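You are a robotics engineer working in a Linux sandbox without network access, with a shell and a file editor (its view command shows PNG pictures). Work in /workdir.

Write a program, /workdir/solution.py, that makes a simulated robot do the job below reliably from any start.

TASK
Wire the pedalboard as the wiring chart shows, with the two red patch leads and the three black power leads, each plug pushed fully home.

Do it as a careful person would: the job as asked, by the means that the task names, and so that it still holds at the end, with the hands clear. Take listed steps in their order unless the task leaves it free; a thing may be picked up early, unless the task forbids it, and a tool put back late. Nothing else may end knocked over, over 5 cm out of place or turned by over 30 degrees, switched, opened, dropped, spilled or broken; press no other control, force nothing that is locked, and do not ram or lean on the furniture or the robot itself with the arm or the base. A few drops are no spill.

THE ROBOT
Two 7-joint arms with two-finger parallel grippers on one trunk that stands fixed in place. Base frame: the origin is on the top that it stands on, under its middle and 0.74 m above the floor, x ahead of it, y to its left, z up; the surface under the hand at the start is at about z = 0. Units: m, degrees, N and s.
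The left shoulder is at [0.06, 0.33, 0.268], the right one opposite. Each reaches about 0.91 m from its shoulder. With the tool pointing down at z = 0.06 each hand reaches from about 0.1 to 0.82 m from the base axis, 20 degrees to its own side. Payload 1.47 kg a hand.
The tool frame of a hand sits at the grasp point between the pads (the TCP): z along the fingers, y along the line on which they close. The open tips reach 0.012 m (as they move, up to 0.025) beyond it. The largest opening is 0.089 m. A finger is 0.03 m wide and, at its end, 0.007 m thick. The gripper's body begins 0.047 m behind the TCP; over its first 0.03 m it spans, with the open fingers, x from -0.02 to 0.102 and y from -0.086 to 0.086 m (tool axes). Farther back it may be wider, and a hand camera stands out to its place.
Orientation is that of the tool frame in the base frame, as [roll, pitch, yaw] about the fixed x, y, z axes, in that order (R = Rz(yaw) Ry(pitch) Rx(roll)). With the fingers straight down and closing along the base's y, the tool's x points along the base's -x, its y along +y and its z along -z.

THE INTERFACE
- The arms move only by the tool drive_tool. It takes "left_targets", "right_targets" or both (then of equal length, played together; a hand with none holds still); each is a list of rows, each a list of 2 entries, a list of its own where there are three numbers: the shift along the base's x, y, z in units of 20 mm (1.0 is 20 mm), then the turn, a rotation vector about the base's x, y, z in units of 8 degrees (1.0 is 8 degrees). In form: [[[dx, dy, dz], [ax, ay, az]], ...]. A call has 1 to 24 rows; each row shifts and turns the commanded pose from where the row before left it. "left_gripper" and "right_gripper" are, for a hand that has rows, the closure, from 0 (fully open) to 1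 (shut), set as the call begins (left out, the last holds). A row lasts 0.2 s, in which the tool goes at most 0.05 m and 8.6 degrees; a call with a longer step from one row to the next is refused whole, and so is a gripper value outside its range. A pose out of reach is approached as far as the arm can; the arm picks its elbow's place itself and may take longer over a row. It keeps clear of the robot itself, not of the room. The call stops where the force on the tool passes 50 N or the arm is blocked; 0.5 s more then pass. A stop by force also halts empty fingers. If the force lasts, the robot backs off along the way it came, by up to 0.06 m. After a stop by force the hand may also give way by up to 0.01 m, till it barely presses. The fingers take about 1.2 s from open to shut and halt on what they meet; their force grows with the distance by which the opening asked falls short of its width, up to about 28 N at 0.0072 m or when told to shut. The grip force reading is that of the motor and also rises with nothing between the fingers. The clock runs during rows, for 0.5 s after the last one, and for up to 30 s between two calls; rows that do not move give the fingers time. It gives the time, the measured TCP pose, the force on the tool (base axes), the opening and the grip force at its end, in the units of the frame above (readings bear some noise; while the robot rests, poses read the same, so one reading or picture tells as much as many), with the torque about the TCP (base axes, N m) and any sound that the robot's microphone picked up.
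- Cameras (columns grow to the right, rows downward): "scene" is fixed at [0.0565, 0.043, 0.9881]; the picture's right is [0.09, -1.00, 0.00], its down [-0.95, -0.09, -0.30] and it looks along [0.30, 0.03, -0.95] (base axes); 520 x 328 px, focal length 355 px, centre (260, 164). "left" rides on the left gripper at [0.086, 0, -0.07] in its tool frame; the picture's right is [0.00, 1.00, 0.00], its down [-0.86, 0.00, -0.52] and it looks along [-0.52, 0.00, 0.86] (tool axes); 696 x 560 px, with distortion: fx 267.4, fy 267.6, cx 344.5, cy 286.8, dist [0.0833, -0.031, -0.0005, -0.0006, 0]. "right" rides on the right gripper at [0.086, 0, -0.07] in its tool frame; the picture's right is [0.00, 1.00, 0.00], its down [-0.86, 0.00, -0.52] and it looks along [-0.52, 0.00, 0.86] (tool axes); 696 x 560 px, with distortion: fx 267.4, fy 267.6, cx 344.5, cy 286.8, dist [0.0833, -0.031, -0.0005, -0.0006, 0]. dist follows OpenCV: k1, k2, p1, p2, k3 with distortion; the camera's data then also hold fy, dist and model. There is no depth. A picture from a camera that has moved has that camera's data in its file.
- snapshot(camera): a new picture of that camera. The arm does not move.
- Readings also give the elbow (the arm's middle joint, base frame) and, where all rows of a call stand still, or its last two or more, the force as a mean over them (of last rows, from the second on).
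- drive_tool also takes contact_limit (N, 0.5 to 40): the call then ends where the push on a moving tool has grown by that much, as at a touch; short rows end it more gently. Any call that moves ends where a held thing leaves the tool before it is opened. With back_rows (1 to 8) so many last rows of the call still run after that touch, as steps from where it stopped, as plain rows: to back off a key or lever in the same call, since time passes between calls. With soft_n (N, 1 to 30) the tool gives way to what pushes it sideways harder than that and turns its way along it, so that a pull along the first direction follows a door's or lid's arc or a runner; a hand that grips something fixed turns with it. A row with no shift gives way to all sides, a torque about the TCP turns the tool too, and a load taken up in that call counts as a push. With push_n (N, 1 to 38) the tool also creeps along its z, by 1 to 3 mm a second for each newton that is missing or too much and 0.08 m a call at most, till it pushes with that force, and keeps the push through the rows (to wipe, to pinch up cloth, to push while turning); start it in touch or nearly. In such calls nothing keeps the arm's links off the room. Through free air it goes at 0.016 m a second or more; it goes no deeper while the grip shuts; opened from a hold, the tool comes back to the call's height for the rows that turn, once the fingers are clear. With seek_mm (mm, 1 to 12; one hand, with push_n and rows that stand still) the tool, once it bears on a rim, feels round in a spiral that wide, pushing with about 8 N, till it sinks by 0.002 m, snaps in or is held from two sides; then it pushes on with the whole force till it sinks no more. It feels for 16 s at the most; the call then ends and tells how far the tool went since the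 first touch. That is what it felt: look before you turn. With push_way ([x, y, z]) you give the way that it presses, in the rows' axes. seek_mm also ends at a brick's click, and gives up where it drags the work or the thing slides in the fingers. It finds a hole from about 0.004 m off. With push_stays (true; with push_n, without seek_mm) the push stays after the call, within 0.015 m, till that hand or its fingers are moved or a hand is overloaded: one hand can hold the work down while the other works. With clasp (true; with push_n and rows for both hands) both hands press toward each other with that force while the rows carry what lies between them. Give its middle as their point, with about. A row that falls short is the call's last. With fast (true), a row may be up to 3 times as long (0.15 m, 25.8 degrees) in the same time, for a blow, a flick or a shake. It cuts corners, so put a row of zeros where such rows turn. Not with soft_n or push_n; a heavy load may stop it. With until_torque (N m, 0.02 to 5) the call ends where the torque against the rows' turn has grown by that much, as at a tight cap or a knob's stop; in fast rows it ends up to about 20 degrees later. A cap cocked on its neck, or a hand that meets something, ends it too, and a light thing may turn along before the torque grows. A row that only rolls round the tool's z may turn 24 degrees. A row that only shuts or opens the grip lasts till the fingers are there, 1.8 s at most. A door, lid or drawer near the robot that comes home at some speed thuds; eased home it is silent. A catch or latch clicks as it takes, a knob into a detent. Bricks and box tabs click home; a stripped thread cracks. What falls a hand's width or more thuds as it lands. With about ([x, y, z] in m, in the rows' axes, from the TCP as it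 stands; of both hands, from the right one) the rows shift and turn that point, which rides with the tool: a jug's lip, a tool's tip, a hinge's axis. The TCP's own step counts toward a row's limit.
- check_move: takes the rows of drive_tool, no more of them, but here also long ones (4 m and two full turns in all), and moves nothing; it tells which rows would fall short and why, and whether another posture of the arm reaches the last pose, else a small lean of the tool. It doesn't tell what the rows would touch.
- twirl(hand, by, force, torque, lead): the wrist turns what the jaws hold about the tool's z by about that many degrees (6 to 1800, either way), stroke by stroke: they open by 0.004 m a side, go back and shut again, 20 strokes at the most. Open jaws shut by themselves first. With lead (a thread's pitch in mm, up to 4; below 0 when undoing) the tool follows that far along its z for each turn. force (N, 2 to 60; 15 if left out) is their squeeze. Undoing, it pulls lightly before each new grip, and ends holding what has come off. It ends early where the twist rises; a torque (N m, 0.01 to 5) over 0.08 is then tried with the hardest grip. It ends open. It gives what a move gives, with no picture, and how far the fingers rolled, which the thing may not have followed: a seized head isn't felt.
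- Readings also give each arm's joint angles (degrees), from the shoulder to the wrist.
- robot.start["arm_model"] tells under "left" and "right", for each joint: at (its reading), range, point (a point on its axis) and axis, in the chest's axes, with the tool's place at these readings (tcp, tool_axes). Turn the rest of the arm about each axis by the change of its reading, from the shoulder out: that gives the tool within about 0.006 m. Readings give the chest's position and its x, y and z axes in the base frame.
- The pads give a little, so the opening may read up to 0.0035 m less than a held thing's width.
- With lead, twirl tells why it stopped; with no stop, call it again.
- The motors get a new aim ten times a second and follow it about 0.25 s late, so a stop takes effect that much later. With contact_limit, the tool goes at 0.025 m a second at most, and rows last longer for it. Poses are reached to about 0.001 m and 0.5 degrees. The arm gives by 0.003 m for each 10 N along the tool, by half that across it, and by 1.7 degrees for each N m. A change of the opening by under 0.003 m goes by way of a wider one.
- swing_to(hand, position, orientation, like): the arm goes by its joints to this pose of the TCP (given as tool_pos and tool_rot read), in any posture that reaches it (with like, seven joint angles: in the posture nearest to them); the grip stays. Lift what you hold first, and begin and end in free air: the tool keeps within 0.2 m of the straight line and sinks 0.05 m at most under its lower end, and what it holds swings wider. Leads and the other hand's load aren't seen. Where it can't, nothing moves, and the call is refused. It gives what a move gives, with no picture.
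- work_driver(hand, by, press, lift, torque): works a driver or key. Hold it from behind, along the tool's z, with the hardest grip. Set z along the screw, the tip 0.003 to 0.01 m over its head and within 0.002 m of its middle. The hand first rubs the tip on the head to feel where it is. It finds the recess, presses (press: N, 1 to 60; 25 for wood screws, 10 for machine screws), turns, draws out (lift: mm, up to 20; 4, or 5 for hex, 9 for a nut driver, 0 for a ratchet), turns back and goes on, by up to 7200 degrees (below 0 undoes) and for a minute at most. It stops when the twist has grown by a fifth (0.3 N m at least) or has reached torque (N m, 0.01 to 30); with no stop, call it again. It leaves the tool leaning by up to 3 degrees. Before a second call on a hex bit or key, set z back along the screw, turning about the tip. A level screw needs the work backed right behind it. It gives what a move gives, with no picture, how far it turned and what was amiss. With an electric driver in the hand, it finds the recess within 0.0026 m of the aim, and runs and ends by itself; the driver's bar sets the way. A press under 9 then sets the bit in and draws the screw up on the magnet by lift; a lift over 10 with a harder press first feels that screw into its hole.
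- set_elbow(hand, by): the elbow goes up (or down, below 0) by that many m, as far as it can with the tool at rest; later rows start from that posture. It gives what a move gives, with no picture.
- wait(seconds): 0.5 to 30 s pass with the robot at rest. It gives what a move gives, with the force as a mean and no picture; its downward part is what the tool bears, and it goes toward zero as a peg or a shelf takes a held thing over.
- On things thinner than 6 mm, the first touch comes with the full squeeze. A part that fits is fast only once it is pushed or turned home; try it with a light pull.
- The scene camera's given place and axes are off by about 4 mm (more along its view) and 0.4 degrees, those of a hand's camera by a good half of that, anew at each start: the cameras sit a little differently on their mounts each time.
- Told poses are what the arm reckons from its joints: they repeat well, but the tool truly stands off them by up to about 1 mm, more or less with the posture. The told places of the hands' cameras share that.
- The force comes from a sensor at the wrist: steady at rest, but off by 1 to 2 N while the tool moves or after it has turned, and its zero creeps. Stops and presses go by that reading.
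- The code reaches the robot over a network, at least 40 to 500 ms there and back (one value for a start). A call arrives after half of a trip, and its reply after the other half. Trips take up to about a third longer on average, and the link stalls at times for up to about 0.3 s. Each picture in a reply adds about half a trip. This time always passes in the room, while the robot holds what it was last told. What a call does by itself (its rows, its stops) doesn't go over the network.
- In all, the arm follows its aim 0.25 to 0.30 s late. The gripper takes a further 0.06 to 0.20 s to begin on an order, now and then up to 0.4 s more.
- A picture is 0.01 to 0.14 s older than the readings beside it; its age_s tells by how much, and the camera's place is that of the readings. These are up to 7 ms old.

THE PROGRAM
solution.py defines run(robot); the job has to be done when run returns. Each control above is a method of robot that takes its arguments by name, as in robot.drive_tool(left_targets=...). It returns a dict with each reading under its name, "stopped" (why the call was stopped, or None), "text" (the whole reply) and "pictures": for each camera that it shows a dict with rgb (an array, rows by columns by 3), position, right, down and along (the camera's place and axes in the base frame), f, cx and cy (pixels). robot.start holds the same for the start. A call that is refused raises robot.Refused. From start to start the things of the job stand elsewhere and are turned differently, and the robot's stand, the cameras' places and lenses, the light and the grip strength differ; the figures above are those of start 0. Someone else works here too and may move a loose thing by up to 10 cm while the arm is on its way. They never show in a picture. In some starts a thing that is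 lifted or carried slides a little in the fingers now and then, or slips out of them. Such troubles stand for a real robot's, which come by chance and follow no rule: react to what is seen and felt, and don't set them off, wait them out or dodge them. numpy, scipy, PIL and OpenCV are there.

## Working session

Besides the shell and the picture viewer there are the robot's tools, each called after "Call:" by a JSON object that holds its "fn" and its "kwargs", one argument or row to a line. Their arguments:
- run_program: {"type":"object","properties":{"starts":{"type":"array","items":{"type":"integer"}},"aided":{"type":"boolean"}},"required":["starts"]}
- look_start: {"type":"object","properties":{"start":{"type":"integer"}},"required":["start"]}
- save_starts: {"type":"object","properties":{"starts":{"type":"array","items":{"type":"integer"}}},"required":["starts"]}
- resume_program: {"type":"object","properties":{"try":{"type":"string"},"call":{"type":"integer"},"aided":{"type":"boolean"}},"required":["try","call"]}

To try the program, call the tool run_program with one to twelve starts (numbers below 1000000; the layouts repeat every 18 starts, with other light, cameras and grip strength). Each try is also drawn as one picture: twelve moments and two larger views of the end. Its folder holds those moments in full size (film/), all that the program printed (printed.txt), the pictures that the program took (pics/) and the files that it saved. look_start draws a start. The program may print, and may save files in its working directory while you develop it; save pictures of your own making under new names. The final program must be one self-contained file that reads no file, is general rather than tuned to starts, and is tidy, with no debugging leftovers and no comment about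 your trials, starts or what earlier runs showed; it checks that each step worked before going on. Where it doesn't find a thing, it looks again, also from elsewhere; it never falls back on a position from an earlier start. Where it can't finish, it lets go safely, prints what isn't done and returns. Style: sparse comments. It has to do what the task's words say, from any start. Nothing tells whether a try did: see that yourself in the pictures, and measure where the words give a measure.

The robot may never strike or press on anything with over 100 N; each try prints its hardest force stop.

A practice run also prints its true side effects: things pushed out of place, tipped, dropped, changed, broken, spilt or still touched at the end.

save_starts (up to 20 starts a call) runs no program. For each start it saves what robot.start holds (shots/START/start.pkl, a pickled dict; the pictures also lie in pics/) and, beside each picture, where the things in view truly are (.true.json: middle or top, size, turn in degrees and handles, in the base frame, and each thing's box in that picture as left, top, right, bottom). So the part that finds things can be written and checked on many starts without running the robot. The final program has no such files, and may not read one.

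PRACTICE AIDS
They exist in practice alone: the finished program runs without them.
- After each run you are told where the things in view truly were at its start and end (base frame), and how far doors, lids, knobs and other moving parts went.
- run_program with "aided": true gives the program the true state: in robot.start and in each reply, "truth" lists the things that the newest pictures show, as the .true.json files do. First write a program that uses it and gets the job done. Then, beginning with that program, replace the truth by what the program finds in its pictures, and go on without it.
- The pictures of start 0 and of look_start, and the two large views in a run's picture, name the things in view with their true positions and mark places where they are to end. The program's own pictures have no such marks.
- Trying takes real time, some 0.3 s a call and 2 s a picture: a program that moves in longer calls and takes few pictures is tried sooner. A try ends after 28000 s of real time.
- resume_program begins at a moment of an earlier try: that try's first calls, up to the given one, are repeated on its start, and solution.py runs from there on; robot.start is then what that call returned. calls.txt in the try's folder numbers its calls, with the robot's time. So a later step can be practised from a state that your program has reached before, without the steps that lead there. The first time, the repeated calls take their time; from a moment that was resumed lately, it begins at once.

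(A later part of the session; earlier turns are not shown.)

```bash
cd /workdir && cat src/60_job.py
```

```text
class Setback(Exception):
    """A step didn't work; the job goes on from a new look."""


class OutOfReach(Setback):
    pass


class Job:
    LOOK_GAP = 0.022
    PARK = {hand: Pose(np.array([0.23, side * 0.31, 0.52]), side * 0.5) for hand, side in SIDES.items()}

    def __init__(self, robot):
        self.arms = Arms(robot)
        self.hand = "left"
        self.board = None
        self.links = []
        self.seated = {}
        self.leads = []
        self.views = []
        self.held = None
        self.entries = []
        self.attempts = []
        self.barred = []
        self.unset = list(HANDS)
        self.snags = 0
        self.clearings = 0
        self.corrected = []
        self.loose = {}
        self.tugged = False

    # Moving

    def move(self, *waypoints, **options):
        if not self.arms.move(self.hand, *waypoints, **options):
            raise Setback(f"the {self.hand} hand didn't get there: {self.arms.reading['stopped']}")

    def carry(self, *waypoints, rest=0):
        """Moves a held lead, stopping if it catches. After each catch a little more pull is allowed."""
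        if not self.arms.move(self.hand, *waypoints, step=0.02, rest=rest, loaded=True, contact_limit=min(6 + 2 * self.snags, 14)):
            self.snags += 1
            self.tugged = True
            raise Setback(f"the lead caught or slipped: {self.arms.reading['stopped']}")

    def swing(self, pose, joints):
        here = self.arms.aim[self.hand]
        if here.place[2] < SWING_Z - 0.02:
            self.arms.move(self.hand, at_height(here, SWING_Z), gap=self.LOOK_GAP)
        return self.arms.swing(self.hand, pose, joints)

    def park(self):
        goal = self.PARK[self.hand]
        if np.linalg.norm(self.arms.aim[self.hand].place - goal.place) > 0.02:
            if not self.swing(goal, self.arms.chains[self.hand].posture([goal], None)[0]):
                self.arms.move(self.hand, Pose(goal.place, self.arms.aim[self.hand].yaw))

    def use(self, hand):
        if hand != self.hand:
            self.park()
            self.hand = hand

    def options(self, ways, hands):
        """Each (hand, joint angles, way) with which one of these ways can be followed, the easiest first."""
        found = []
        for hand, (rank, way) in itertools.product(hands, enumerate(ways)):
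            joints, cost = self.arms.chains[hand].posture(way, self.board)
            if cost < OUT_OF_REACH:
                found.append((cost + 0.3 * abs(way[-1].yaw - way[0].yaw) + 0.3 * (hand != self.hand) + 0.1 * rank, hand, joints, way))
        if len(ways[0]) > 1: note("options", [(round(c, 2), h, np.degrees(j).round().astype(int).tolist(), round(np.degrees(w[-1].yaw - w[0].yaw))) for c, h, j, w in found])
        return [option[1:] for option in sorted(found, key=lambda option: option[0])]

    def choose_hand(self, ways, hands=HANDS):
        options = self.options(ways, hands)
        if not options:
            raise OutOfReach("a lead is out of reach")
        self.use(options[0][0])

    def begin(self, ways, hands=HANDS):
        """Swings a hand to the start of one of these ways, in a posture from which it can follow the rest."""
        for hand, joints, way in self.options(ways, hands):
            self.use(hand)
            if self.swing(way[0], joints) and (len(way) == 1 or self.arms.can_follow(hand, way)):
                return
        raise OutOfReach("a place is out of reach")

    def look_from(self, place, yaw, pitch, hands=HANDS, turns=(0, 0.25, -0.25)):
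        self.begin([[Pose.putting(CAMERA_AT, np.array(place), yaw + turn, np.radians(pitch))] for turn in turns], hands)
        return self.arms.look(self.hand)

    # Looking

    def look_down(self, place, yaw):
        return self.look_from(place * [1, 1, 0] + 0.23 * UP, yaw, -13, [self.hand], (0, 0.8, -0.8, 1.6, -1.6, 2.4, -2.4))

    def find_board(self):
        views = []
        for place, pitch in (([0.30, 0, 0.46], -8), ([0.26, 0.12, 0.46], -14), ([0.26, -0.15, 0.46], -14), ([0.36, 0, 0.5], 0)):
            views.append(self.look_from(place, 0.0, pitch))
            board, match = fit_board(views, rough_board(views))
            if match > 0.64:
                self.board = board
                return
        raise Setback("the pedalboard wasn't found")

    def read_links(self):
        for place, pitch in (([-0.04, 0, 0.335], 46), ([-0.08, 0, 0.30], 48), ([0.0, 0, 0.36], 38), ([-0.05, 0.06, 0.34], 46),
                             ([-0.05, -0.06, 0.34], 46), ([-0.13, 0, 0.34], 46)):
            self.links = read_chart(self.look_from(self.board.world(place), self.board.yaw, pitch)) or []
            if self.links:
                return
        raise Setback("the wiring chart couldn't be read")

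    def set_camera(self):
        """The fingers' outline tells how the camera sits across its view, the length of the row of jacks how it sits along it."""
        hand, shift = self.hand, self.arms.camera_shift[self.hand]
        views = [self.look_from(self.board.world(place), self.board.yaw, -20, [hand])
                 for place in ([-0.22, 0.04, 0.24], [-0.2, -0.04, 0.23], [-0.175, 0.0, 0.22])]
        fits = np.mean([view.finger_fit(self.arms.gap(hand)) for view in views], axis=0)
        note("fingers", hand, np.round(SHIFTS[np.argmax(fits, axis=1), :2] * 1000, 1).tolist(), fits.max(axis=1).round(2))
        if fits.max(axis=1).min() > 0.15:
            shift[:] = SHIFTS[np.argmax(fits, axis=1)].mean(axis=0)
        for place in ([-0.17, 0, 0.23], [-0.2, 0.02, 0.25]):
            view = self.look_from(self.board.world(place), self.board.yaw, 15, [hand])
            board, jacks, depth = fit_jacks(view, fit_board([view], self.board)[0], self.empty_jacks(), 0.012, 0.004)
            if len(jacks) >= 7:
                self.board, shift[2] = board, depth
                note("camera", self.hand, np.round(self.arms.camera_shift[self.hand] * 1000, 1), jacks)
                return

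    def prepare(self):
        """Does what is left to do of reading the chart and setting the cameras."""
        if not self.links:
            self.find_board()
            self.read_links()
        for hand in sorted(self.unset, key=lambda hand: hand != self.hand):
            self.use(hand)
            self.set_camera()
            self.unset.remove(hand)

    def empty_jacks(self):
        return [jack for jack in range(12) if jack not in self.seated]

    def open_links(self):
        return [(kind, a, b) for kind, a, b in self.links if a not in self.seated or b not in self.seated]

    def overview(self):
        """A view of the board and the table before it, with the board fitted to it."""
        for _ in range(3):
            view = self.look_from(self.board.world([-0.055, 0, 0.34]), self.board.yaw, -25)
            board, match = fit_board([view], self.board)
            if match < 0.64 or board.apart(self.board) > 0.012:
                self.find_board()
                continue
            self.board = board
            return view
        raise Setback("the pedalboard isn't where it was")

    def find_leads(self):
        """The leads that aren't wired yet, from as many views as it takes to see both ends of each."""
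        loose = {kind: [plug for plug in self.corrected if plug.kind is kind] for kind in KINDS}
        self.corrected = []
        for extra in ([], [(-0.11, 0.17), (-0.11, -0.17)]):
            self.views += [self.look_from(self.board.world([*place, 0.32]), self.board.yaw, -25) for place in extra]
            leads = []
            for kind in KINDS:
                links = [jacks for of, *jacks in self.open_links() if of is kind]
                if not links:
                    continue
                for view in self.views[-len(extra):]:
                    loose[kind] += [plug for plug in find_plugs(view, self.board, kind, self.board.world([-0.14, 0, 0]), (0.28, 0.46), 0.35)
                                    if not self.is_seated(view, plug)]
                plugs = [self.plug_in(jack) for jacks in links for jack in jacks if jack in self.seated]
                for plug in sorted(loose[kind], key=lambda plug: -plug.score):
                    if len(plugs) < 2 * len(links) + 2 and not any(overlap(plug, other) for other in plugs if other.jack is None):
                        plugs.append(plug)
                earlier = [lead for lead in self.leads if lead.kind is kind]
                leads += pair_up(Tracer(self.views, self.board, kind), plugs, len(links), earlier)
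            if len(leads) == len(self.open_links()) and all(end is not None for lead in leads for end in lead.ends):
                break
        self.leads = leads
        for lead in leads: note("lead", lead.kind.name, round(lead.cost, 1), *[None if e is None else (e.jack, np.round(self.board.local(e.middle)[:2] * 1000).tolist(), round(np.degrees(e.yaw - self.board.yaw)), round(e.score, 2)) for e in lead.ends])

    def plug_in(self, jack):
        return Plug(self.seated[jack], self.board.jack(jack), self.board.yaw, 1.0, jack)

    def is_seated(self, view, plug):
        """Whether what looks like a plug on the table is one in a jack."""
        raised = view.on_plane(plug.middle, JACK_Z)
        return any(np.linalg.norm(raised - self.plug_in(jack).at(-0.02)) < 0.014 for jack in self.seated)

    def nearest_view(self, place):
        return min(self.views, key=lambda view: np.linalg.norm(view.place - place) + (not view.sees(place)))

    # Planning

    def grip_for(self, plug, view=None):
        return plug_grip(view or self.nearest_view(plug.middle), self.board, self.seated, plug, self.entries)

    def hindrance(self, plug):
        if plug is None or times_near(plug.middle, self.attempts, 0.015) >= 3:
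            return AGAINST_BOARD
        return 0.0 if plug.jack is not None else self.grip_for(plug).risk

    def loops(self):
        return [loop_path(kind, a, b) for kind, a, b in self.links if a in self.seated or b in self.seated]

    def is_hindered(self, plug):
        """Whether a plug is hidden, against the board, or hard to grip for the wired leads that lie about it."""
        hindrance = self.hindrance(plug)
        return hindrance >= AGAINST_BOARD or (hindrance > 1.2 and cover(self.loops(), self.board.local(plug.middle)) > 0.3)

    def under_board(self, lead):
        """Which points of a loose lead's cable lie under the board. Once a lead has caught, its very edge counts too."""
        x, y, _ = self.board.local(lead.path).T
        margin = 0.008 if self.snags else -0.003
        on_table = all(end is not None and end.jack is None for end in lead.ends)
        return (x > PLATE_FRONT - margin) & (abs(y) < PLATE_HALF + margin) & on_table

    def next_plug(self, leads):
        """The lead to go on with, with the end to take in front, and that end's jack."""
        for lead in leads:
            taken = lead.seated_at()
            if taken is not None:
                mate = next(a + b - taken for _, a, b in self.links if taken in (a, b))
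                return lead if lead.ends[0].jack is None else lead.reversed(), mate
        untouched = [(kind, a, b) for kind, a, b in self.links if a not in self.seated and b not in self.seated]
        hindrances = [np.mean([min(self.hindrance(end), 1.5) for end in lead.ends]) for lead in leads]
        note("hindrances", np.round(hindrances, 2).tolist())
        return plan_order(self.board, leads, untouched, self.loops(), hindrances, self.barred)

    def home_pose(self, kind, jack, back):
        """The pose in which a plug, held as it was picked up, is fully home."""
        return Pose(self.board.jack(jack) - back * heading(self.board.yaw) + (GRIP_Z - kind.radius) * UP, self.board.yaw)

    def sight_pose(self, jack, side):
        return Pose(self.board.world([-0.02, JACK_ALONG[jack] + 0.03 * side, 0.13]), self.board.yaw, np.radians(10))

    def way_up(self, pose, tilt):
        """Up and out in front of the board. Rising backward with the pin down sheds a cable that lies on it."""
        back = -0.012 * heading(pose.yaw)
        lifted = at_height(pose, TRAVEL_Z).shifted(2 * back).turned(pitch=-tilt)
        clear = lifted.shifted(-max(self.board.local(lifted.place)[0] + 0.05, 0) * heading(self.board.yaw))
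        return [pose.shifted(0.04 * UP + back), lifted, clear]

    def way_in(self, kind, jack, back):
        """From the sight of a jack down to where the pin stands just before it."""
        ready = self.home_pose(kind, jack, back + kind.pin + 0.007)
        above = ready.shifted(-0.006 * heading(ready.yaw))
        return [at_height(above, TRAVEL_Z), above.shifted(0.02 * UP), ready]

    def way_free(self, pose):
        """Low over the table, away from the board and outward, with the plug turned to trail its cable."""
        yaw = self.board.yaw + np.sign(self.board.local(pose.place)[1]) * 2.7
        return [pose.shifted(0.008 * UP + distance * heading(yaw)).turned(share * wrap(yaw - pose.yaw))
                for distance, share in ((0, 0), (0.045, 1), (0.12, 1))]

    def ways_on(self, grip, onward, pinned):
        """The whole ways down to a plug, up with it and onward, for each sense in which the hand may turn."""
        ways = []
        for turn in (0, 2 * np.pi, -2 * np.pi):
            way = grip.turned(turn).way_down()
            if abs(way[0].yaw - onward[0].yaw) < 3.7:
                way += self.way_free(way[-1]) if pinned else []
                ways.append(way + self.way_up(way[-1], grip.tilt) + onward)
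        return ways

    # Handling

    def come_down(self, grip):
        """Sets the fingers down, slides them into place and shuts them. Returns the pose they shut in."""
        first, *others = grip.turned(np.pi * round((self.arms.aim[self.hand].yaw - grip.poses[0].yaw) / np.pi)).poses
        self.entries.append(first)
        self.move(first.shifted(0.02 * UP), gap=grip.opening, step=0.03)
        for goal, limit, slack in ((first.shifted(0.003 * UP), {"contact_limit": 4}, 0.0035), (first, {}, 0.0015)):
            self.arms.move(self.hand, goal, step=0.005, **limit)
            if self.arms.pose(self.hand).place[2] > goal.place[2] + slack:
                raise Setback("a finger came down on something")
        if others:
            self.move(*others, step=0.005, contact_limit=8)
        self.arms.grip(self.hand, 0.0)
        return self.arms.pose(self.hand)

    def look_closely(self, plug):
        """The grip on a plug, as it looks from straight above."""
        view = self.look_down(plug.middle, plug.yaw)
        near = [p for p in find_plugs(view, self.board, plug.kind, plug.middle, (0.03, 0.03)) + [refine_plug(view, plug)]
                if np.linalg.norm(p.middle - plug.middle) < 0.012 and p.score > 0.3]
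        if not near:
            raise Setback("the plug has moved")
        best = max(near, key=lambda p: p.score)
        seen = max((p for p in near if abs(wrap(p.yaw - plug.yaw)) < 0.3), key=lambda p: p.score, default=None)
        if seen is None or best.score > max(seen.score + 0.25, 0.9):
< truncated lines 295-315 >
...   pose = self.work_free(pose)
        self.carry(*self.way_up(pose, grip.tilt))
        self.check_hold(plug.kind)
        return grip

    def work_free(self, pose):
        """The other hand braces the board while this one pulls a cable out from under it. Returns where it ends."""
        puller, board, way = self.hand, self.board, self.way_free(pose)
        along = board.local(pose.place)[1] - 0.2 * SIDES[puller]
        brace = Pose(board.world([-0.021, along, 0.075]), board.yaw)
        self.hand = next(hand for hand in HANDS if hand != puller)
        try:
            self.begin([[at_height(brace, SWING_Z), brace]], [self.hand])
            self.move(brace, gap=0.012, contact_limit=5)
            self.arms.move(self.hand, brace, rest=8, push_n=12, push_way=heading(board.yaw).tolist(), push_stays=True, loaded=True)
            freed = self.arms.move(puller, *way, step=0.005, loaded=True, contact_limit=30)
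            self.arms.move(self.hand, brace.shifted(-0.01 * heading(board.yaw)), step=0.01)
        finally:
            self.use(puller)
        if not freed:
            raise Setback("the cable is still caught under the board")
        return way[-1]

    def holds(self, kind):
        return abs(self.arms.gap(self.hand) - 2 * kind.radius) < 0.0018

    def check_hold(self, kind):
        if not self.holds(kind):
            raise Setback("the plug isn't held")

    def sight_jack(self, jack, side):
        """Goes to above the jack, a little to one side, and fits the board there."""
        for offset in (side, -side):
            self.carry(self.sight_pose(jack, offset))
            board, jacks, _ = fit_jacks(self.arms.look(self.hand), self.board, self.empty_jacks())
            note("jacks", jack, jacks, np.round(self.board.local(board.jack(jack)) * 1000 - np.array([0, JACK_ALONG[jack], JACK_Z]) * 1000, 1), round(np.degrees(board.yaw - self.board.yaw), 2))
            if len(jacks) >= 3 or ((jack in jacks or len(jacks) == 2) and board.apart(self.board) < 0.005):
                self.board = board
                return
        raise Setback(f"the jack {JACK_NAMES[jack]} wasn't seen")

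    def depth(self, home):
        return (self.arms.pose(self.hand).place - home.place) @ heading(home.yaw)

    def push_home(self, kind, home, zero, most=19):
        """Pushes in short steps, giving way sideways, until the plug stands firm.

        Returns whether it snapped in, and whether the pin was felt to slide in the jack."""
        arms, hand, way = self.arms, self.hand, heading(home.yaw)
        snapped, rubbing = False, [np.inf]
        for _ in range(36):
            load = arms.force(hand) - zero
            push, depth = -load @ way, self.depth(home)
            sideways = load + push * way
            snapped |= arms.heard("snap")
            rubbing += [depth] * int(push > 1.5)
            note("push", np.round((arms.pose(hand).place - home.place) @ self.board.axes().T * 1000, 1), np.round(load @ self.board.axes().T, 1))
            if push > (14.5 if snapped else 13 if depth < -0.6 * kind.pin else most) or depth > 0.011:
                break
            advance = 0.003 if snapped else 0.002 if push > 3 or abs(depth + kind.pin) < 0.004 or depth > -0.005 else 0.004
            give = sideways * 0.00018 * (np.linalg.norm(sideways) > 1.5)
            arms.move(hand, arms.aim[hand].shifted(advance * way + give), loaded=True)
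        arms.move(hand, arms.aim[hand].shifted(sideways * 0.00015 - max(push, 0) * 0.00042 * way), loaded=True)
        return snapped, depth > max(min(rubbing) + 0.002, -0.6 * kind.pin)

    def insert(self, kind, jack, grip):
        """Brings the held plug before its jack and pushes it home; after a miss the hand feels for the hole."""
        arms, hand = self.arms, self.hand
        home, way = self.home_pose(kind, jack, grip.back), heading(self.board.yaw)
        # Fingers that slid into place may have pushed the plug ahead of them.
        *approach, ready = self.way_in(kind, jack, grip.back + 0.008 * (len(grip.poses) > 1))
        self.carry(*approach, ready, rest=1)
        arms.heard("snap")
        stopped_at = None
        for _ in range(2):
            self.check_hold(kind)
            zero = arms.force(hand)
            if stopped_at is not None:
                arms.move(hand, home.shifted((min(stopped_at, -kind.pin) - 0.003) * way), step=0.005, loaded=True)
                arms.move(hand, arms.aim[hand], push_n=8, seek_mm=5, push_way=way.tolist(), loaded=True)
            snapped, entered = self.push_home(kind, home, zero)
            if entered and not snapped:
                # The plug has slid or is cocked in the fingers: take it anew.
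                arms.grip(hand, 2 * kind.radius + 0.006)
                arms.move(hand, arms.aim[hand].shifted(-0.005 * way), loaded=True)
                arms.grip(hand, 0.0)
                snapped = self.holds(kind) and self.push_home(kind, home, zero)[0]
            if snapped:
                return
            stopped_at = self.depth(home)
            self.move(ready.shifted(-0.004 * way), ready, step=0.005, rest=1, loaded=True)
            if stopped_at > 0:
                break
        raise Setback(f"the plug didn't go into {JACK_NAMES[jack]}")

    def let_go(self, opening):
        self.arms.grip(self.hand, opening)
        self.held = None
        self.arms.move(self.hand, self.arms.aim[self.hand].shifted(0.03 * UP), step=0.015)

    def plug(self, lead, jack):
        kind = lead.kind
        side = 1 if self.board.local(lead.ends[1].middle)[1] > JACK_ALONG[jack] else -1
        grip = self.pick_up(lead, [self.sight_pose(jack, side), *self.way_in(kind, jack, 0.024), self.home_pose(kind, jack, 0.01)])
        self.sight_jack(jack, side)
        self.check_hold(kind)
        self.insert(kind, jack, grip)
        self.seated[jack] = kind
        self.snags = self.clearings = 0
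        self.entries, self.attempts = [], []
        self.let_go(2 * kind.radius + 0.01)

    def lay_out(self, lead):
        """Lifts a whole lead by its first plug, which draws the other into the open, and lays it out straight."""
        goal = free_side(self.views[0], self.board, 1 if np.sin(lead.ends[0].yaw - self.board.yaw) > 0 else -1)
        x, y, _ = self.board.world([-0.22, 0, 0])
        onward = [Pose(np.array([max(x, 0.21), np.clip(y, -0.08, 0.08), lead.kind.cable + 0.05]), goal.yaw), goal.shifted(0.03 * UP)]
        note("lay out", np.round(self.board.local(lead.ends[0].middle)[:2] * 1000), "to", np.round(self.board.local(goal.place)[:2] * 1000), self.under_board(lead).sum())
        self.pick_up(lead, onward, self.under_board(lead).any())
        self.carry(*onward)
        self.arms.move(self.hand, goal.shifted(0.001 * UP), step=0.005, contact_limit=4)
        self.let_go(2 * lead.kind.radius + 0.01)

    def draw_out(self, lead):
        """Takes a lead by its cable and lays its first end down in a clear place."""
        view = self.nearest_view(lead.path[20])
        for grip in cable_grips(view, self.board, self.seated, lead, self.entries):
            start = grip.poses[0]
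            self.entries.append(start)
            goal = free_place(view, self.board, lead, start, grip.back + lead.kind.relief + lead.kind.body / 2)
            lift = (0.03 + 0.2 * grip.back) * UP
            way = [start.shifted(lift), goal.shifted(lift), goal.shifted(0.006 * UP)]
            ways = [[pose.turned(turn) for pose in grip.way_down() + way] for turn in (0, np.pi)]
            try:
                self.choose_hand(ways)
                grip = centred(self.look_down(start.place, start.yaw), lead.kind, grip)
                if grip is not None:
                    self.begin(ways)
                    break
            except OutOfReach:
                pass
        else:
            raise Setback("a cable offers no grip")
        note("draw out", np.round(self.board.local(grip.poses[0].place) * 1000), round(np.degrees(grip.poses[0].yaw - self.board.yaw)), "centred", round(1000 * np.linalg.norm(grip.poses[0].place - start.place)), "back", round(grip.back, 3), "risk", round(grip.risk, 2), "to", np.round(self.board.local(goal.place) * 1000), round(np.degrees(goal.yaw - self.board.yaw)))
        turn = self.come_down(grip).yaw - start.yaw
        if self.arms.gap(self.hand) < 0.001:
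            raise Setback("the cable isn't held")
        self.tugged = not self.arms.move(self.hand, *(pose.turned(turn) for pose in way), step=0.005, contact_limit=5, loaded=True)
        self.let_go(0.02)
        self.arms.move(self.hand, self.arms.aim[self.hand].shifted(0.06 * UP), gap=0.06, step=0.005, contact_limit=5)

    def clear(self, lead):
        """Gets a lead whose end is hidden, hemmed in or pinned out into the open: by its better plug, or else by its cable."""
        self.clearings += 1
        better, worse = sorted((lead, lead.reversed()), key=lambda way: (self.is_hindered(way.ends[0]), np.argmax(self.under_board(way)), self.hindrance(way.ends[0])))
        if lead.seated_at() is None and not self.is_hindered(better.ends[0]) and self.clearings % 3:
            try:
                return self.lay_out(better)
            except OutOfReach:
                pass
        self.draw_out(worse)

    def recover(self):
        """Lays a held plug down in a clear place, or lets go where the hand is, and lifts the hand clear."""
        here = self.arms.aim[self.hand]
        if self.held is not None and self.arms.gap(self.hand) > 0.006:
            lead, start = self.held
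            goal = free_place(self.nearest_view(start.place), self.board, lead, start, 0.005)
            for limit in (6, 12):
                height = np.clip(self.arms.aim[self.hand].place[2], 0.08, 0.2)
                way = [at_height(self.arms.aim[self.hand], height), at_height(goal, height), goal.shifted(0.02 * UP)]
                if self.arms.move(self.hand, *way, step=0.02, contact_limit=limit, loaded=True):
                    self.arms.move(self.hand, goal.shifted(0.001 * UP), step=0.005, contact_limit=4)
                    break
        if self.held is not None or here.place[2] < SWING_Z - 0.02:
            self.let_go(max(self.arms.gap(self.hand) + 0.006, 0.016))

    def reseat(self, jack):
        """Grips the plug in a jack and pushes it home. If the fingers find none, the jack counts as empty."""
        kind = self.seated[jack]
        home = self.home_pose(kind, jack, 0.021)
        self.choose_hand([[at_height(home, SWING_Z), home.shifted(-kind.pin * heading(home.yaw)), home]])
        view = self.look_down(self.plug_in(jack).at(-HOME_LENGTH), self.board.yaw)
        length, drift = shoulder(view, self.board, jack, kind) or (HOME_LENGTH + 0.003, 0.0)
        note("reseat", jack, round(1000 * (length - HOME_LENGTH), 1), round(1000 * drift, 1))
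        home = home.shifted(drift * beside(home.yaw))
        start = home.shifted(min(HOME_LENGTH - length, 0) * heading(home.yaw))
        self.begin([[at_height(start, SWING_Z), start, home]], [self.hand])
        self.move(start.shifted(0.025 * UP), gap=2 * kind.radius + 0.01)
        self.move(start, step=0.004, rest=1, contact_limit=5)
        zero = self.arms.force(self.hand)
        self.arms.grip(self.hand, 0.0)
        if self.arms.gap(self.hand) < 0.006:
            del self.seated[jack]
        else:
            self.push_home(kind, home, zero, 14.5)
        self.let_go(2 * kind.radius + 0.01)

    def loose_plugs(self):
        """Looks down on the row from close by. Returns the jacks whose plugs don't seem home, with how far they stand out."""
        outs = {}
        for side in (1, -1):
            view = self.look_from(self.board.world([-HOME_LENGTH, side * 0.1, 0.25]), self.board.yaw, -25, [self.hand])
            seen = standing_out(view, self.board, self.seated)
            note("stands", {j: round(float(o) * 1000, 1) for j, o in seen.items()})
            outs.update({jack: seen.get(jack, kind.pin) for jack, kind in self.seated.items() if side * JACK_ALONG[jack] > 0})
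        return {jack: out for jack, out in outs.items() if out > 0.0011}

    def step(self):
        """Puts one plug in. A lead that can't be taken as it lies is cleared first, unless that has failed too often."""
        self.find_leads()
        if not self.leads:
            raise Setback("no lead was found")
        stuck = [lead for lead in self.leads if any(map(self.is_hindered, lead.ends)) or self.under_board(lead).any()]
        ready = [lead for lead in self.leads if lead not in stuck]
        if stuck and (not ready or (self.clearings < 4 and all(lead.seated_at() is None for lead in ready))):
            lead = stuck[self.clearings // 3 % len(stuck)]
            note("MOVE", lead.kind.name, None, [None if e is None else np.round(self.board.local(e.middle)[:2] * 1000).tolist() for e in lead.ends])
            return self.clear(lead)
        while True:
            lead, jack = self.next_plug(ready)
            note("MOVE", lead.kind.name, jack, np.round(self.board.local(lead.ends[0].middle)[:2] * 1000))
            if is_barred(lead.ends[0], jack, self.barred):
                return self.draw_out(lead)
            try:
                return self.plug(lead, jack)
            except OutOfReach:
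                self.barred.append((lead.ends[0].middle, jack))

    def wire(self):
        for hand in HANDS:
            self.arms.grip(hand, self.LOOK_GAP)
        self.use("right")
        pushed = []
        for _ in range(50):
            try:
                self.prepare()
                self.views = [self.overview()]
                self.tugged |= self.arms.heard("pop")
                if self.open_links() and not (self.tugged and self.seated):
                    self.tugged, pushed = False, []
                    self.step()
                    continue
                self.loose = self.loose_plugs()
                due = [jack for jack, out in self.loose.items() if pushed.count(jack) < (3 if out > HOME_WITHIN else 1)]
                if due:
                    pushed.append(due[0])
                    self.reseat(due[0])
                elif self.open_links():
                    self.tugged = False
                else:
                    return
            except Setback as setback:
                print("Trying again:", setback)
                note("SETBACK", setback)
                self.recover()


def run(robot):
    job = Job(robot)
    try:
        job.wire()
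    except robot.Refused as refusal:
        print("Stopped:", refusal)
        job.recover()
    job.park()
    if not job.links:
        print("Not done: the wiring chart wasn't read, so no lead is wired")
    for kind, a, b in job.open_links():
        print(f"Not done: the {kind.name} lead from {JACK_NAMES[a]} to {JACK_NAMES[b]}")
    for jack, out in job.loose.items():
        if out > HOME_WITHIN and jack in job.seated:
            print(f"Not done: the plug in {JACK_NAMES[jack]} doesn't look fully home")
```

View /workdir/v/a.png

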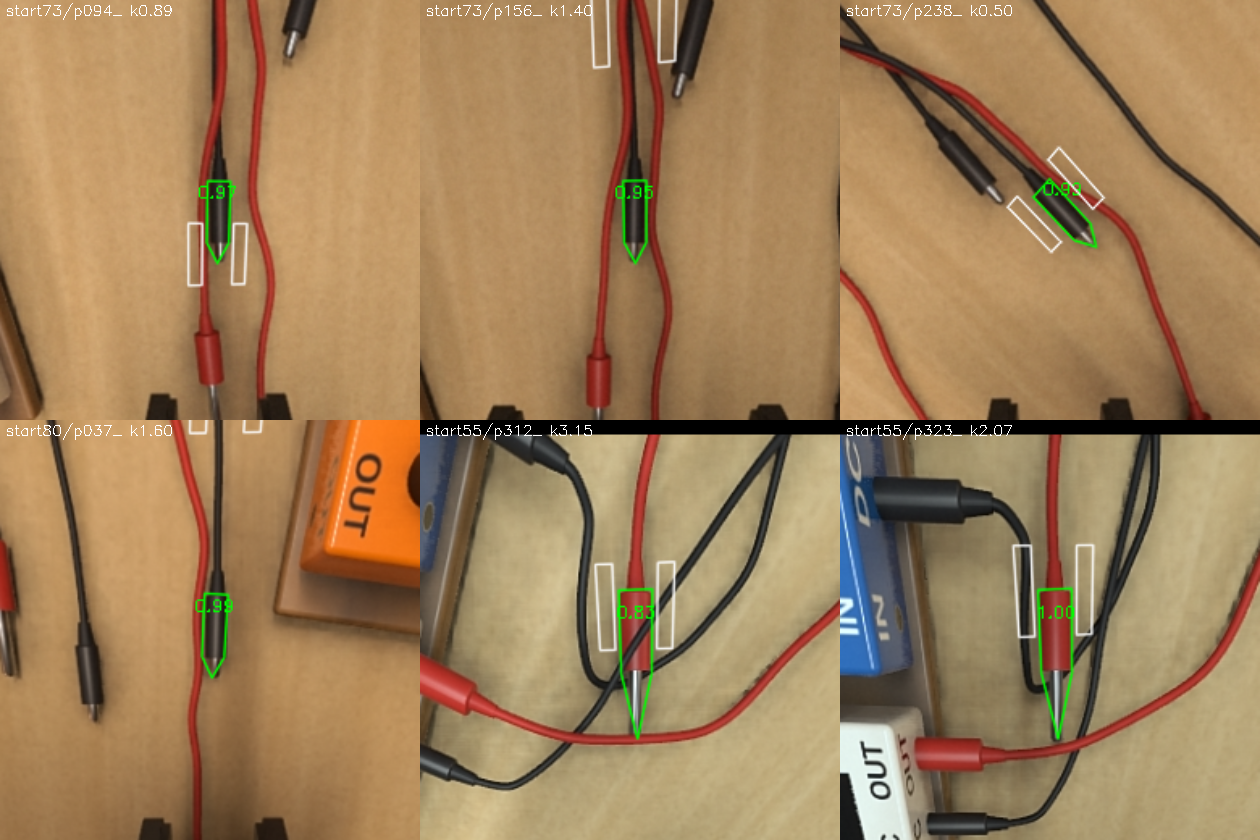

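```bash
cd /workdir && cat src/55_grasp.py; sed -n 292,318p src/60_job.py
```

```text
AGAINST_BOARD = 10
# A finger and its links: how far they stand out from its pad, and how high above its tip.
FINGER_OUTLINE = np.array([(0, 0), (7, 0), (7, 9), (13, 9), (13, 20), (13, 30), (13, 41), (20, 49), (28, 57),
                           (35, 59.5), (42, 62), (49, 64), (52, 68), (49, 76)]) / 1000


@dataclass
class Grip:
    """The hand comes down at the first pose, slides through the others and shuts at the last.

    back is how far the TCP then stands behind the plug's front or, on a cable, behind its tail."""
    poses: list
    opening: float
    back: float
    risk: float
    tilt: float = 0.0

    def turned(self, yaw):
        return replace(self, poses=[pose.turned(yaw) for pose in self.poses])

    def way_down(self):
        return [at_height(self.poses[0], SWING_Z), *self.poses]


def on_table(place, yaw, opening, roll=0.0):
    """The pose with the fingertips on either side of a place, just above the table."""
    height = 0.0008 + (opening / 2 + 0.007) * abs(np.sin(roll))
    return Pose.putting([0, 0, finger_reach(opening)], place * [1, 1, 0] + height * UP, yaw, 0.0, roll)


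def hits_board(board, seated, poses, opening):
    """Whether the hand, coming down to one of these poses, would touch the board or a plug in it."""
    hull = [(x, side * (opening / 2 + out), finger_reach(opening) - up)
            for x in (-0.015, -0.005, 0.005, 0.015) for side in (-1, 1) for out, up in FINGER_OUTLINE]
    hull += [(x, y, -0.049) for x in (-0.03, 0, 0.03) for y in np.linspace(-0.055, 0.055, 5)]
    hull += [(x, y, -0.06) for x in (0.075, 0.1) for y in (-0.02, 0.02)]
    x, y, z = board.local(np.concatenate([pose.point(np.array(hull)) for pose in poses])).T
    blocks = [(PLATE_FRONT, PLATE_BACK, 0, PLATE_HALF, BOX_FOOT), (0, BOX_DEPTH, 0, 0.223, BOX_TOP), (0.012, BOX_DEPTH, 0, 0.21, KNOB_TOP)]
    blocks += [(-0.046, 0, JACK_ALONG[jack], 0.006, JACK_Z + 0.007) for jack in seated]
    margin = 0.0025
    return any(((x > near - margin) & (x < far + margin) & (abs(y - middle) < half + margin) & (z < top + margin)).any()
               for near, far, middle, half, top in blocks)


def clutter(view, place, yaw, radius, opening, reach):
    """What lies in the way of the right and of the left finger beside a round thing, mm by mm along it.

    A cable across one finger adds up to about 2."""
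    sight = place * [1, 1, 0] - view.place
    inner = radius * np.hypot(1, (sight @ beside(yaw)) / sight[2]) + 0.0022
    across = np.array([[-1], [1]]) * np.arange(inner, opening / 2 + 0.0085, 0.001)
    along = np.arange(-reach, reach + 1)[:, None, None, None] / 1000
    points = place * [1, 1, 0] + radius * UP + along * heading(yaw) + across[..., None] * beside(yaw)
    found = np.where(view.sees(points), ramp(view.at(view.layers, points)[..., 2], 0.45, 0.8), 0.1)
    return found.sum(axis=2) / 18


def pushing_aside(place, yaw, opening, side, lean, aside, leaning):
    """The finger on one side starts raised and pushes a plug away. leaning is how much of the lean is left, step by step."""
    return [on_table(place - share * side * aside * beside(yaw), yaw, opening, side * lean * left)
            for share, left in zip(np.linspace(0, 1, len(leaning)), leaning)]


def leaning_ways(place, yaw, radius, opening):
    """Ways to end upright with a plug between the fingers: at once, or leaning away from something tall."""
    yield [on_table(place, yaw, opening)]
    for lean, aside, side in itertools.product(np.radians((6, 11, 16, 22)), (0.008, 0.017, 0.028, 0.04), (1, -1)):
        if (opening + 0.007) * np.sin(lean) < 2 * radius - 0.002 and aside < 0.012 + 0.12 * lean:
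            yield pushing_aside(place, yaw, opening, side, lean, aside, np.linspace(1, 0, 4))


def times_near(place, places, reach):
    return sum(np.linalg.norm((place - other)[:2]) < reach for other in places)


def plug_grip(view, board, seated, plug, tried):
    """The least hindered grip on a plug that lies on the table.

    Cables across it are ploughed away along its axis; a finger steps over one that lies alongside."""
    grips = []
    for back, slack in itertools.product((0.019, 0.024, 0.029), (0.011, 0.005)):
        place, opening = plug.at(-back), 2 * plug.kind.radius + slack
        lanes = clutter(view, place, plug.yaw, plug.kind.radius, opening, 116)
        free = (way for way in leaning_ways(place, plug.yaw, plug.kind.radius, opening) if not hits_board(board, seated, way, opening))
        ways = [(way, lanes.sum(axis=1)) for way in itertools.islice(free, 2)]
        for side, (low, high) in ((1, lanes.T), (-1, lanes.T[::-1])):
            way = pushing_aside(place, plug.yaw, opening, side, 0.0056 / (opening + 0.007), 0.016 + slack / 2, (1, 1, 1, 1, 0))
            if not hits_board(board, seated, way, opening):
                ways.append((way, low + 0.004 + 0.02 * high + np.maximum(high - 0.36, 0)))
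        for poses, lane in ways:
            alike = [pose.place for pose in tried if np.sign(pose.roll) == np.sign(poses[0].roll)]
            base = 1.2 * abs(poses[0].roll) + 25 * (back - 0.019) + 0.1 * (slack < 0.01) + 0.4 * times_near(place, alike, 0.05)
            for entry in range(-100, 61, 5):
                shift = entry / 1000 * heading(plug.yaw)
                under = lane[entry + 100:entry + 133].sum()
                swept = lane[min(entry, 0) + 100:max(entry, 0) + 133].sum()
                risk = base + min(under, 4) + 0.06 * min(swept, 15) + 0.005 * abs(entry) + 0.1 * (entry < 0)
                risk += 0.4 * times_near(poses[0].place + shift, alike, 0.009)
                lead_in = [poses[0].shifted(share * shift) for share in (1, 0.5)] if entry else []
                grips.append(Grip(lead_in + poses, opening, back, risk, 0.4 * (lanes[130:175].sum() > 0.7)))
    for grip in sorted(grips, key=lambda grip: grip.risk):
        if not hits_board(board, seated, grip.poses[:2], grip.opening):
            return grip
    return Grip([], 0.0, 0.0, AGAINST_BOARD)


def cable_grips(view, board, seated, lead, tried):
    """Some grips on a lead's cable near its first end, the least hindered first."""
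    grips = []
    for k in range(6, min(len(lead.path) - 8, 60)):
        way = lead.path[k - 3] - lead.path[k + 3]
        pose = on_table(lead.path[k], np.arctan2(way[1], way[0]), 0.016)
        stretch = lead.path[k - 3:k + 4]
        shown = (view.at(view.layers, stretch)[:, lead.kind.layer] * view.sees(stretch) * ~behind_board(view, board, stretch)).mean()
        risk = clutter(view, pose.place, pose.yaw, 0.0035, 0.016, 16).sum() + 4 * max(0.6 - shown, 0) + 7 * k * TRACE_STEP
        if shown > 0.3 and board.local(pose.place)[0] < PLATE_BACK and not hits_board(board, seated, [pose], 0.02):
            grips.append(Grip([pose], 0.016, k * TRACE_STEP, risk))
    for _ in range(min(len(grips), 6)):
        yield min(grips, key=lambda grip: grip.risk + times_near(grip.poses[0].place, [pose.place for pose in tried], 0.015))


def centred(view, kind, grip):
    """The same grip on a cable, moved sideways to where this view shows the cable. None if it shows none."""
    pose = grip.poses[0]
    offsets = np.linspace(-0.008, 0.008, 17)[:, None] * beside(pose.yaw)
    points = np.array([*pose.place[:2], kind.cable_radius]) + offsets + np.linspace(-0.012, 0.012, 13)[:, None, None] * heading(pose.yaw)
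    shown = view.at(view.layers, points)[..., kind.layer].mean(axis=0) - 30 * np.linalg.norm(offsets, axis=1)
    return replace(grip, poses=[pose.shifted(offsets[np.argmax(shown)])]) if shown.max() > 0.15 else None


def cramped(place):
    """By how much a place is too near the robot, or too far from it, for both arms to work there."""
    near, far = (np.hypot(place[0] - 0.06, abs(place[1]) + offset) for offset in (-0.33, 0.33))
    return max(0.17 - np.hypot(*place[:2]), 0.27 - near, far - 0.68, 0)


def crowding(view, board, middle, yaw):
    """How ill a place suits a plug: for what lies there, and for being near the board or hard to reach."""
    along, across = np.meshgrid(np.linspace(-0.03, 0.03, 31), np.linspace(-0.028, 0.028, 29))
    points = middle * [1, 1, 0] + along[..., None] * heading(yaw) + across[..., None] * beside(yaw)
    return 25 * view.at(view.layers, points, 0.3)[..., 2].mean() + out_of_bounds(board, middle, 0.09)


def out_of_bounds(board, place, clearance):
    x, y, _ = board.local(place)
    return 100 * (max(x + clearance, 0) + max(-x - 0.28, 0) + max(abs(y) - 0.28, 0) + cramped(place))


def free_side(view, board, side):
    """A clear place for a plug at one side of the table, pointing outward."""
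    yaw = board.yaw + side * np.pi / 2
    places = [board.world([x, side * y, GRIP_Z]) for y in (0.28, 0.25, 0.22) for x in np.linspace(-0.1, -0.24, 8)]
    return Pose(min(places, key=lambda place: crowding(view, board, place, yaw) - 10 * abs(board.local(place)[1])), yaw)


def free_place(view, board, lead, start, ahead):
    """Where to take a hand, which holds a lead so far behind its first plug's middle, so that the plug will lie clear."""
    anchor = lead.ends[1]
    length = lead.kind.cable - ahead + lead.kind.body / 2
    stiff = ramp(ahead, 0.13, 0.05)
    old = start.place + ahead * heading(start.yaw) if ahead < 0.03 else lead.path[0]
    places = []
    for way, distance, turn in itertools.product(np.arange(0, 6.28, 0.393), (0.02, 0.05, 0.08, 0.11, 0.15, 0.2), (0, -0.6, 0.6)):
        pose = Pose(start.place + distance * heading(way), start.yaw + turn)
        trail = stiff * heading(pose.yaw) + (1 - stiff) * (old - pose.place) / np.linalg.norm(old - pose.place)
        yaw = np.arctan2(trail[1], trail[0])
        middle = pose.place + ahead * heading(yaw)
        cost = crowding(view, board, middle, yaw) + out_of_bounds(board, pose.place, 0.075) + 5 * distance + 0.3 * abs(turn)
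        if ahead > 0.03:
            cost += 20 * max(heading(way) @ heading(start.yaw) - 0.3 * stiff, 0) + 2 * (np.linalg.norm((middle - old)[:2]) < 0.04)
        if anchor is not None:
            stretch = np.linalg.norm((pose.place - anchor.tail)[:2]) - length
            cost += 10 * max(stretch, 0) if anchor.jack is None else 300 * max(stretch + 0.05, 0)
        places.append((cost, pose))
    return min(places, key=lambda place: place[0])[1]
        best = max(near, key=lambda p: p.score)
        seen = max((p for p in near if abs(wrap(p.yaw - plug.yaw)) < 0.3), key=lambda p: p.score, default=None)
        if seen is None or best.score > max(seen.score + 0.25, 0.9):
            self.corrected = [best] * (best.score > 0.9)
            raise Setback("the plug lies otherwise than it seemed")
        grip = self.grip_for(seen, view)
        if grip.risk >= AGAINST_BOARD:
            raise Setback("the plug lies against the board")
        note("hover", np.round((seen.middle - plug.middle) * 1000, 1), round(np.degrees(wrap(seen.yaw - plug.yaw)), 1), round(seen.score, 2), "back", grip.back, "open", grip.opening, "entry", round(1000 * (grip.poses[0].place - grip.poses[-1].place) @ heading(seen.yaw)), "roll", round(np.degrees(grip.poses[0].roll)), "risk", round(grip.risk, 2), "tilt", grip.tilt)
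        return grip

    def pick_up(self, lead, onward, pinned=False):
        """Lifts a lead's first plug with a hand that can also take it onward. Returns the grip."""
        plug = lead.ends[0]
        hands = [hand for hand, side in SIDES.items() if not pinned or side * self.board.local(plug.middle)[1] >= 0]
        self.choose_hand(self.ways_on(self.grip_for(plug), onward, pinned), hands)
        self.attempts.append(plug.middle)
        grip = self.look_closely(plug)
        self.begin(self.ways_on(grip, onward, pinned), hands)
        pose = self.come_down(grip)
        self.check_hold(plug.kind)
        self.held = lead, pose
        if pinned:
            pose = self.work_free(pose)
        self.carry(*self.way_up(pose, grip.tilt))
        self.check_hold(plug.kind)
        return grip
```

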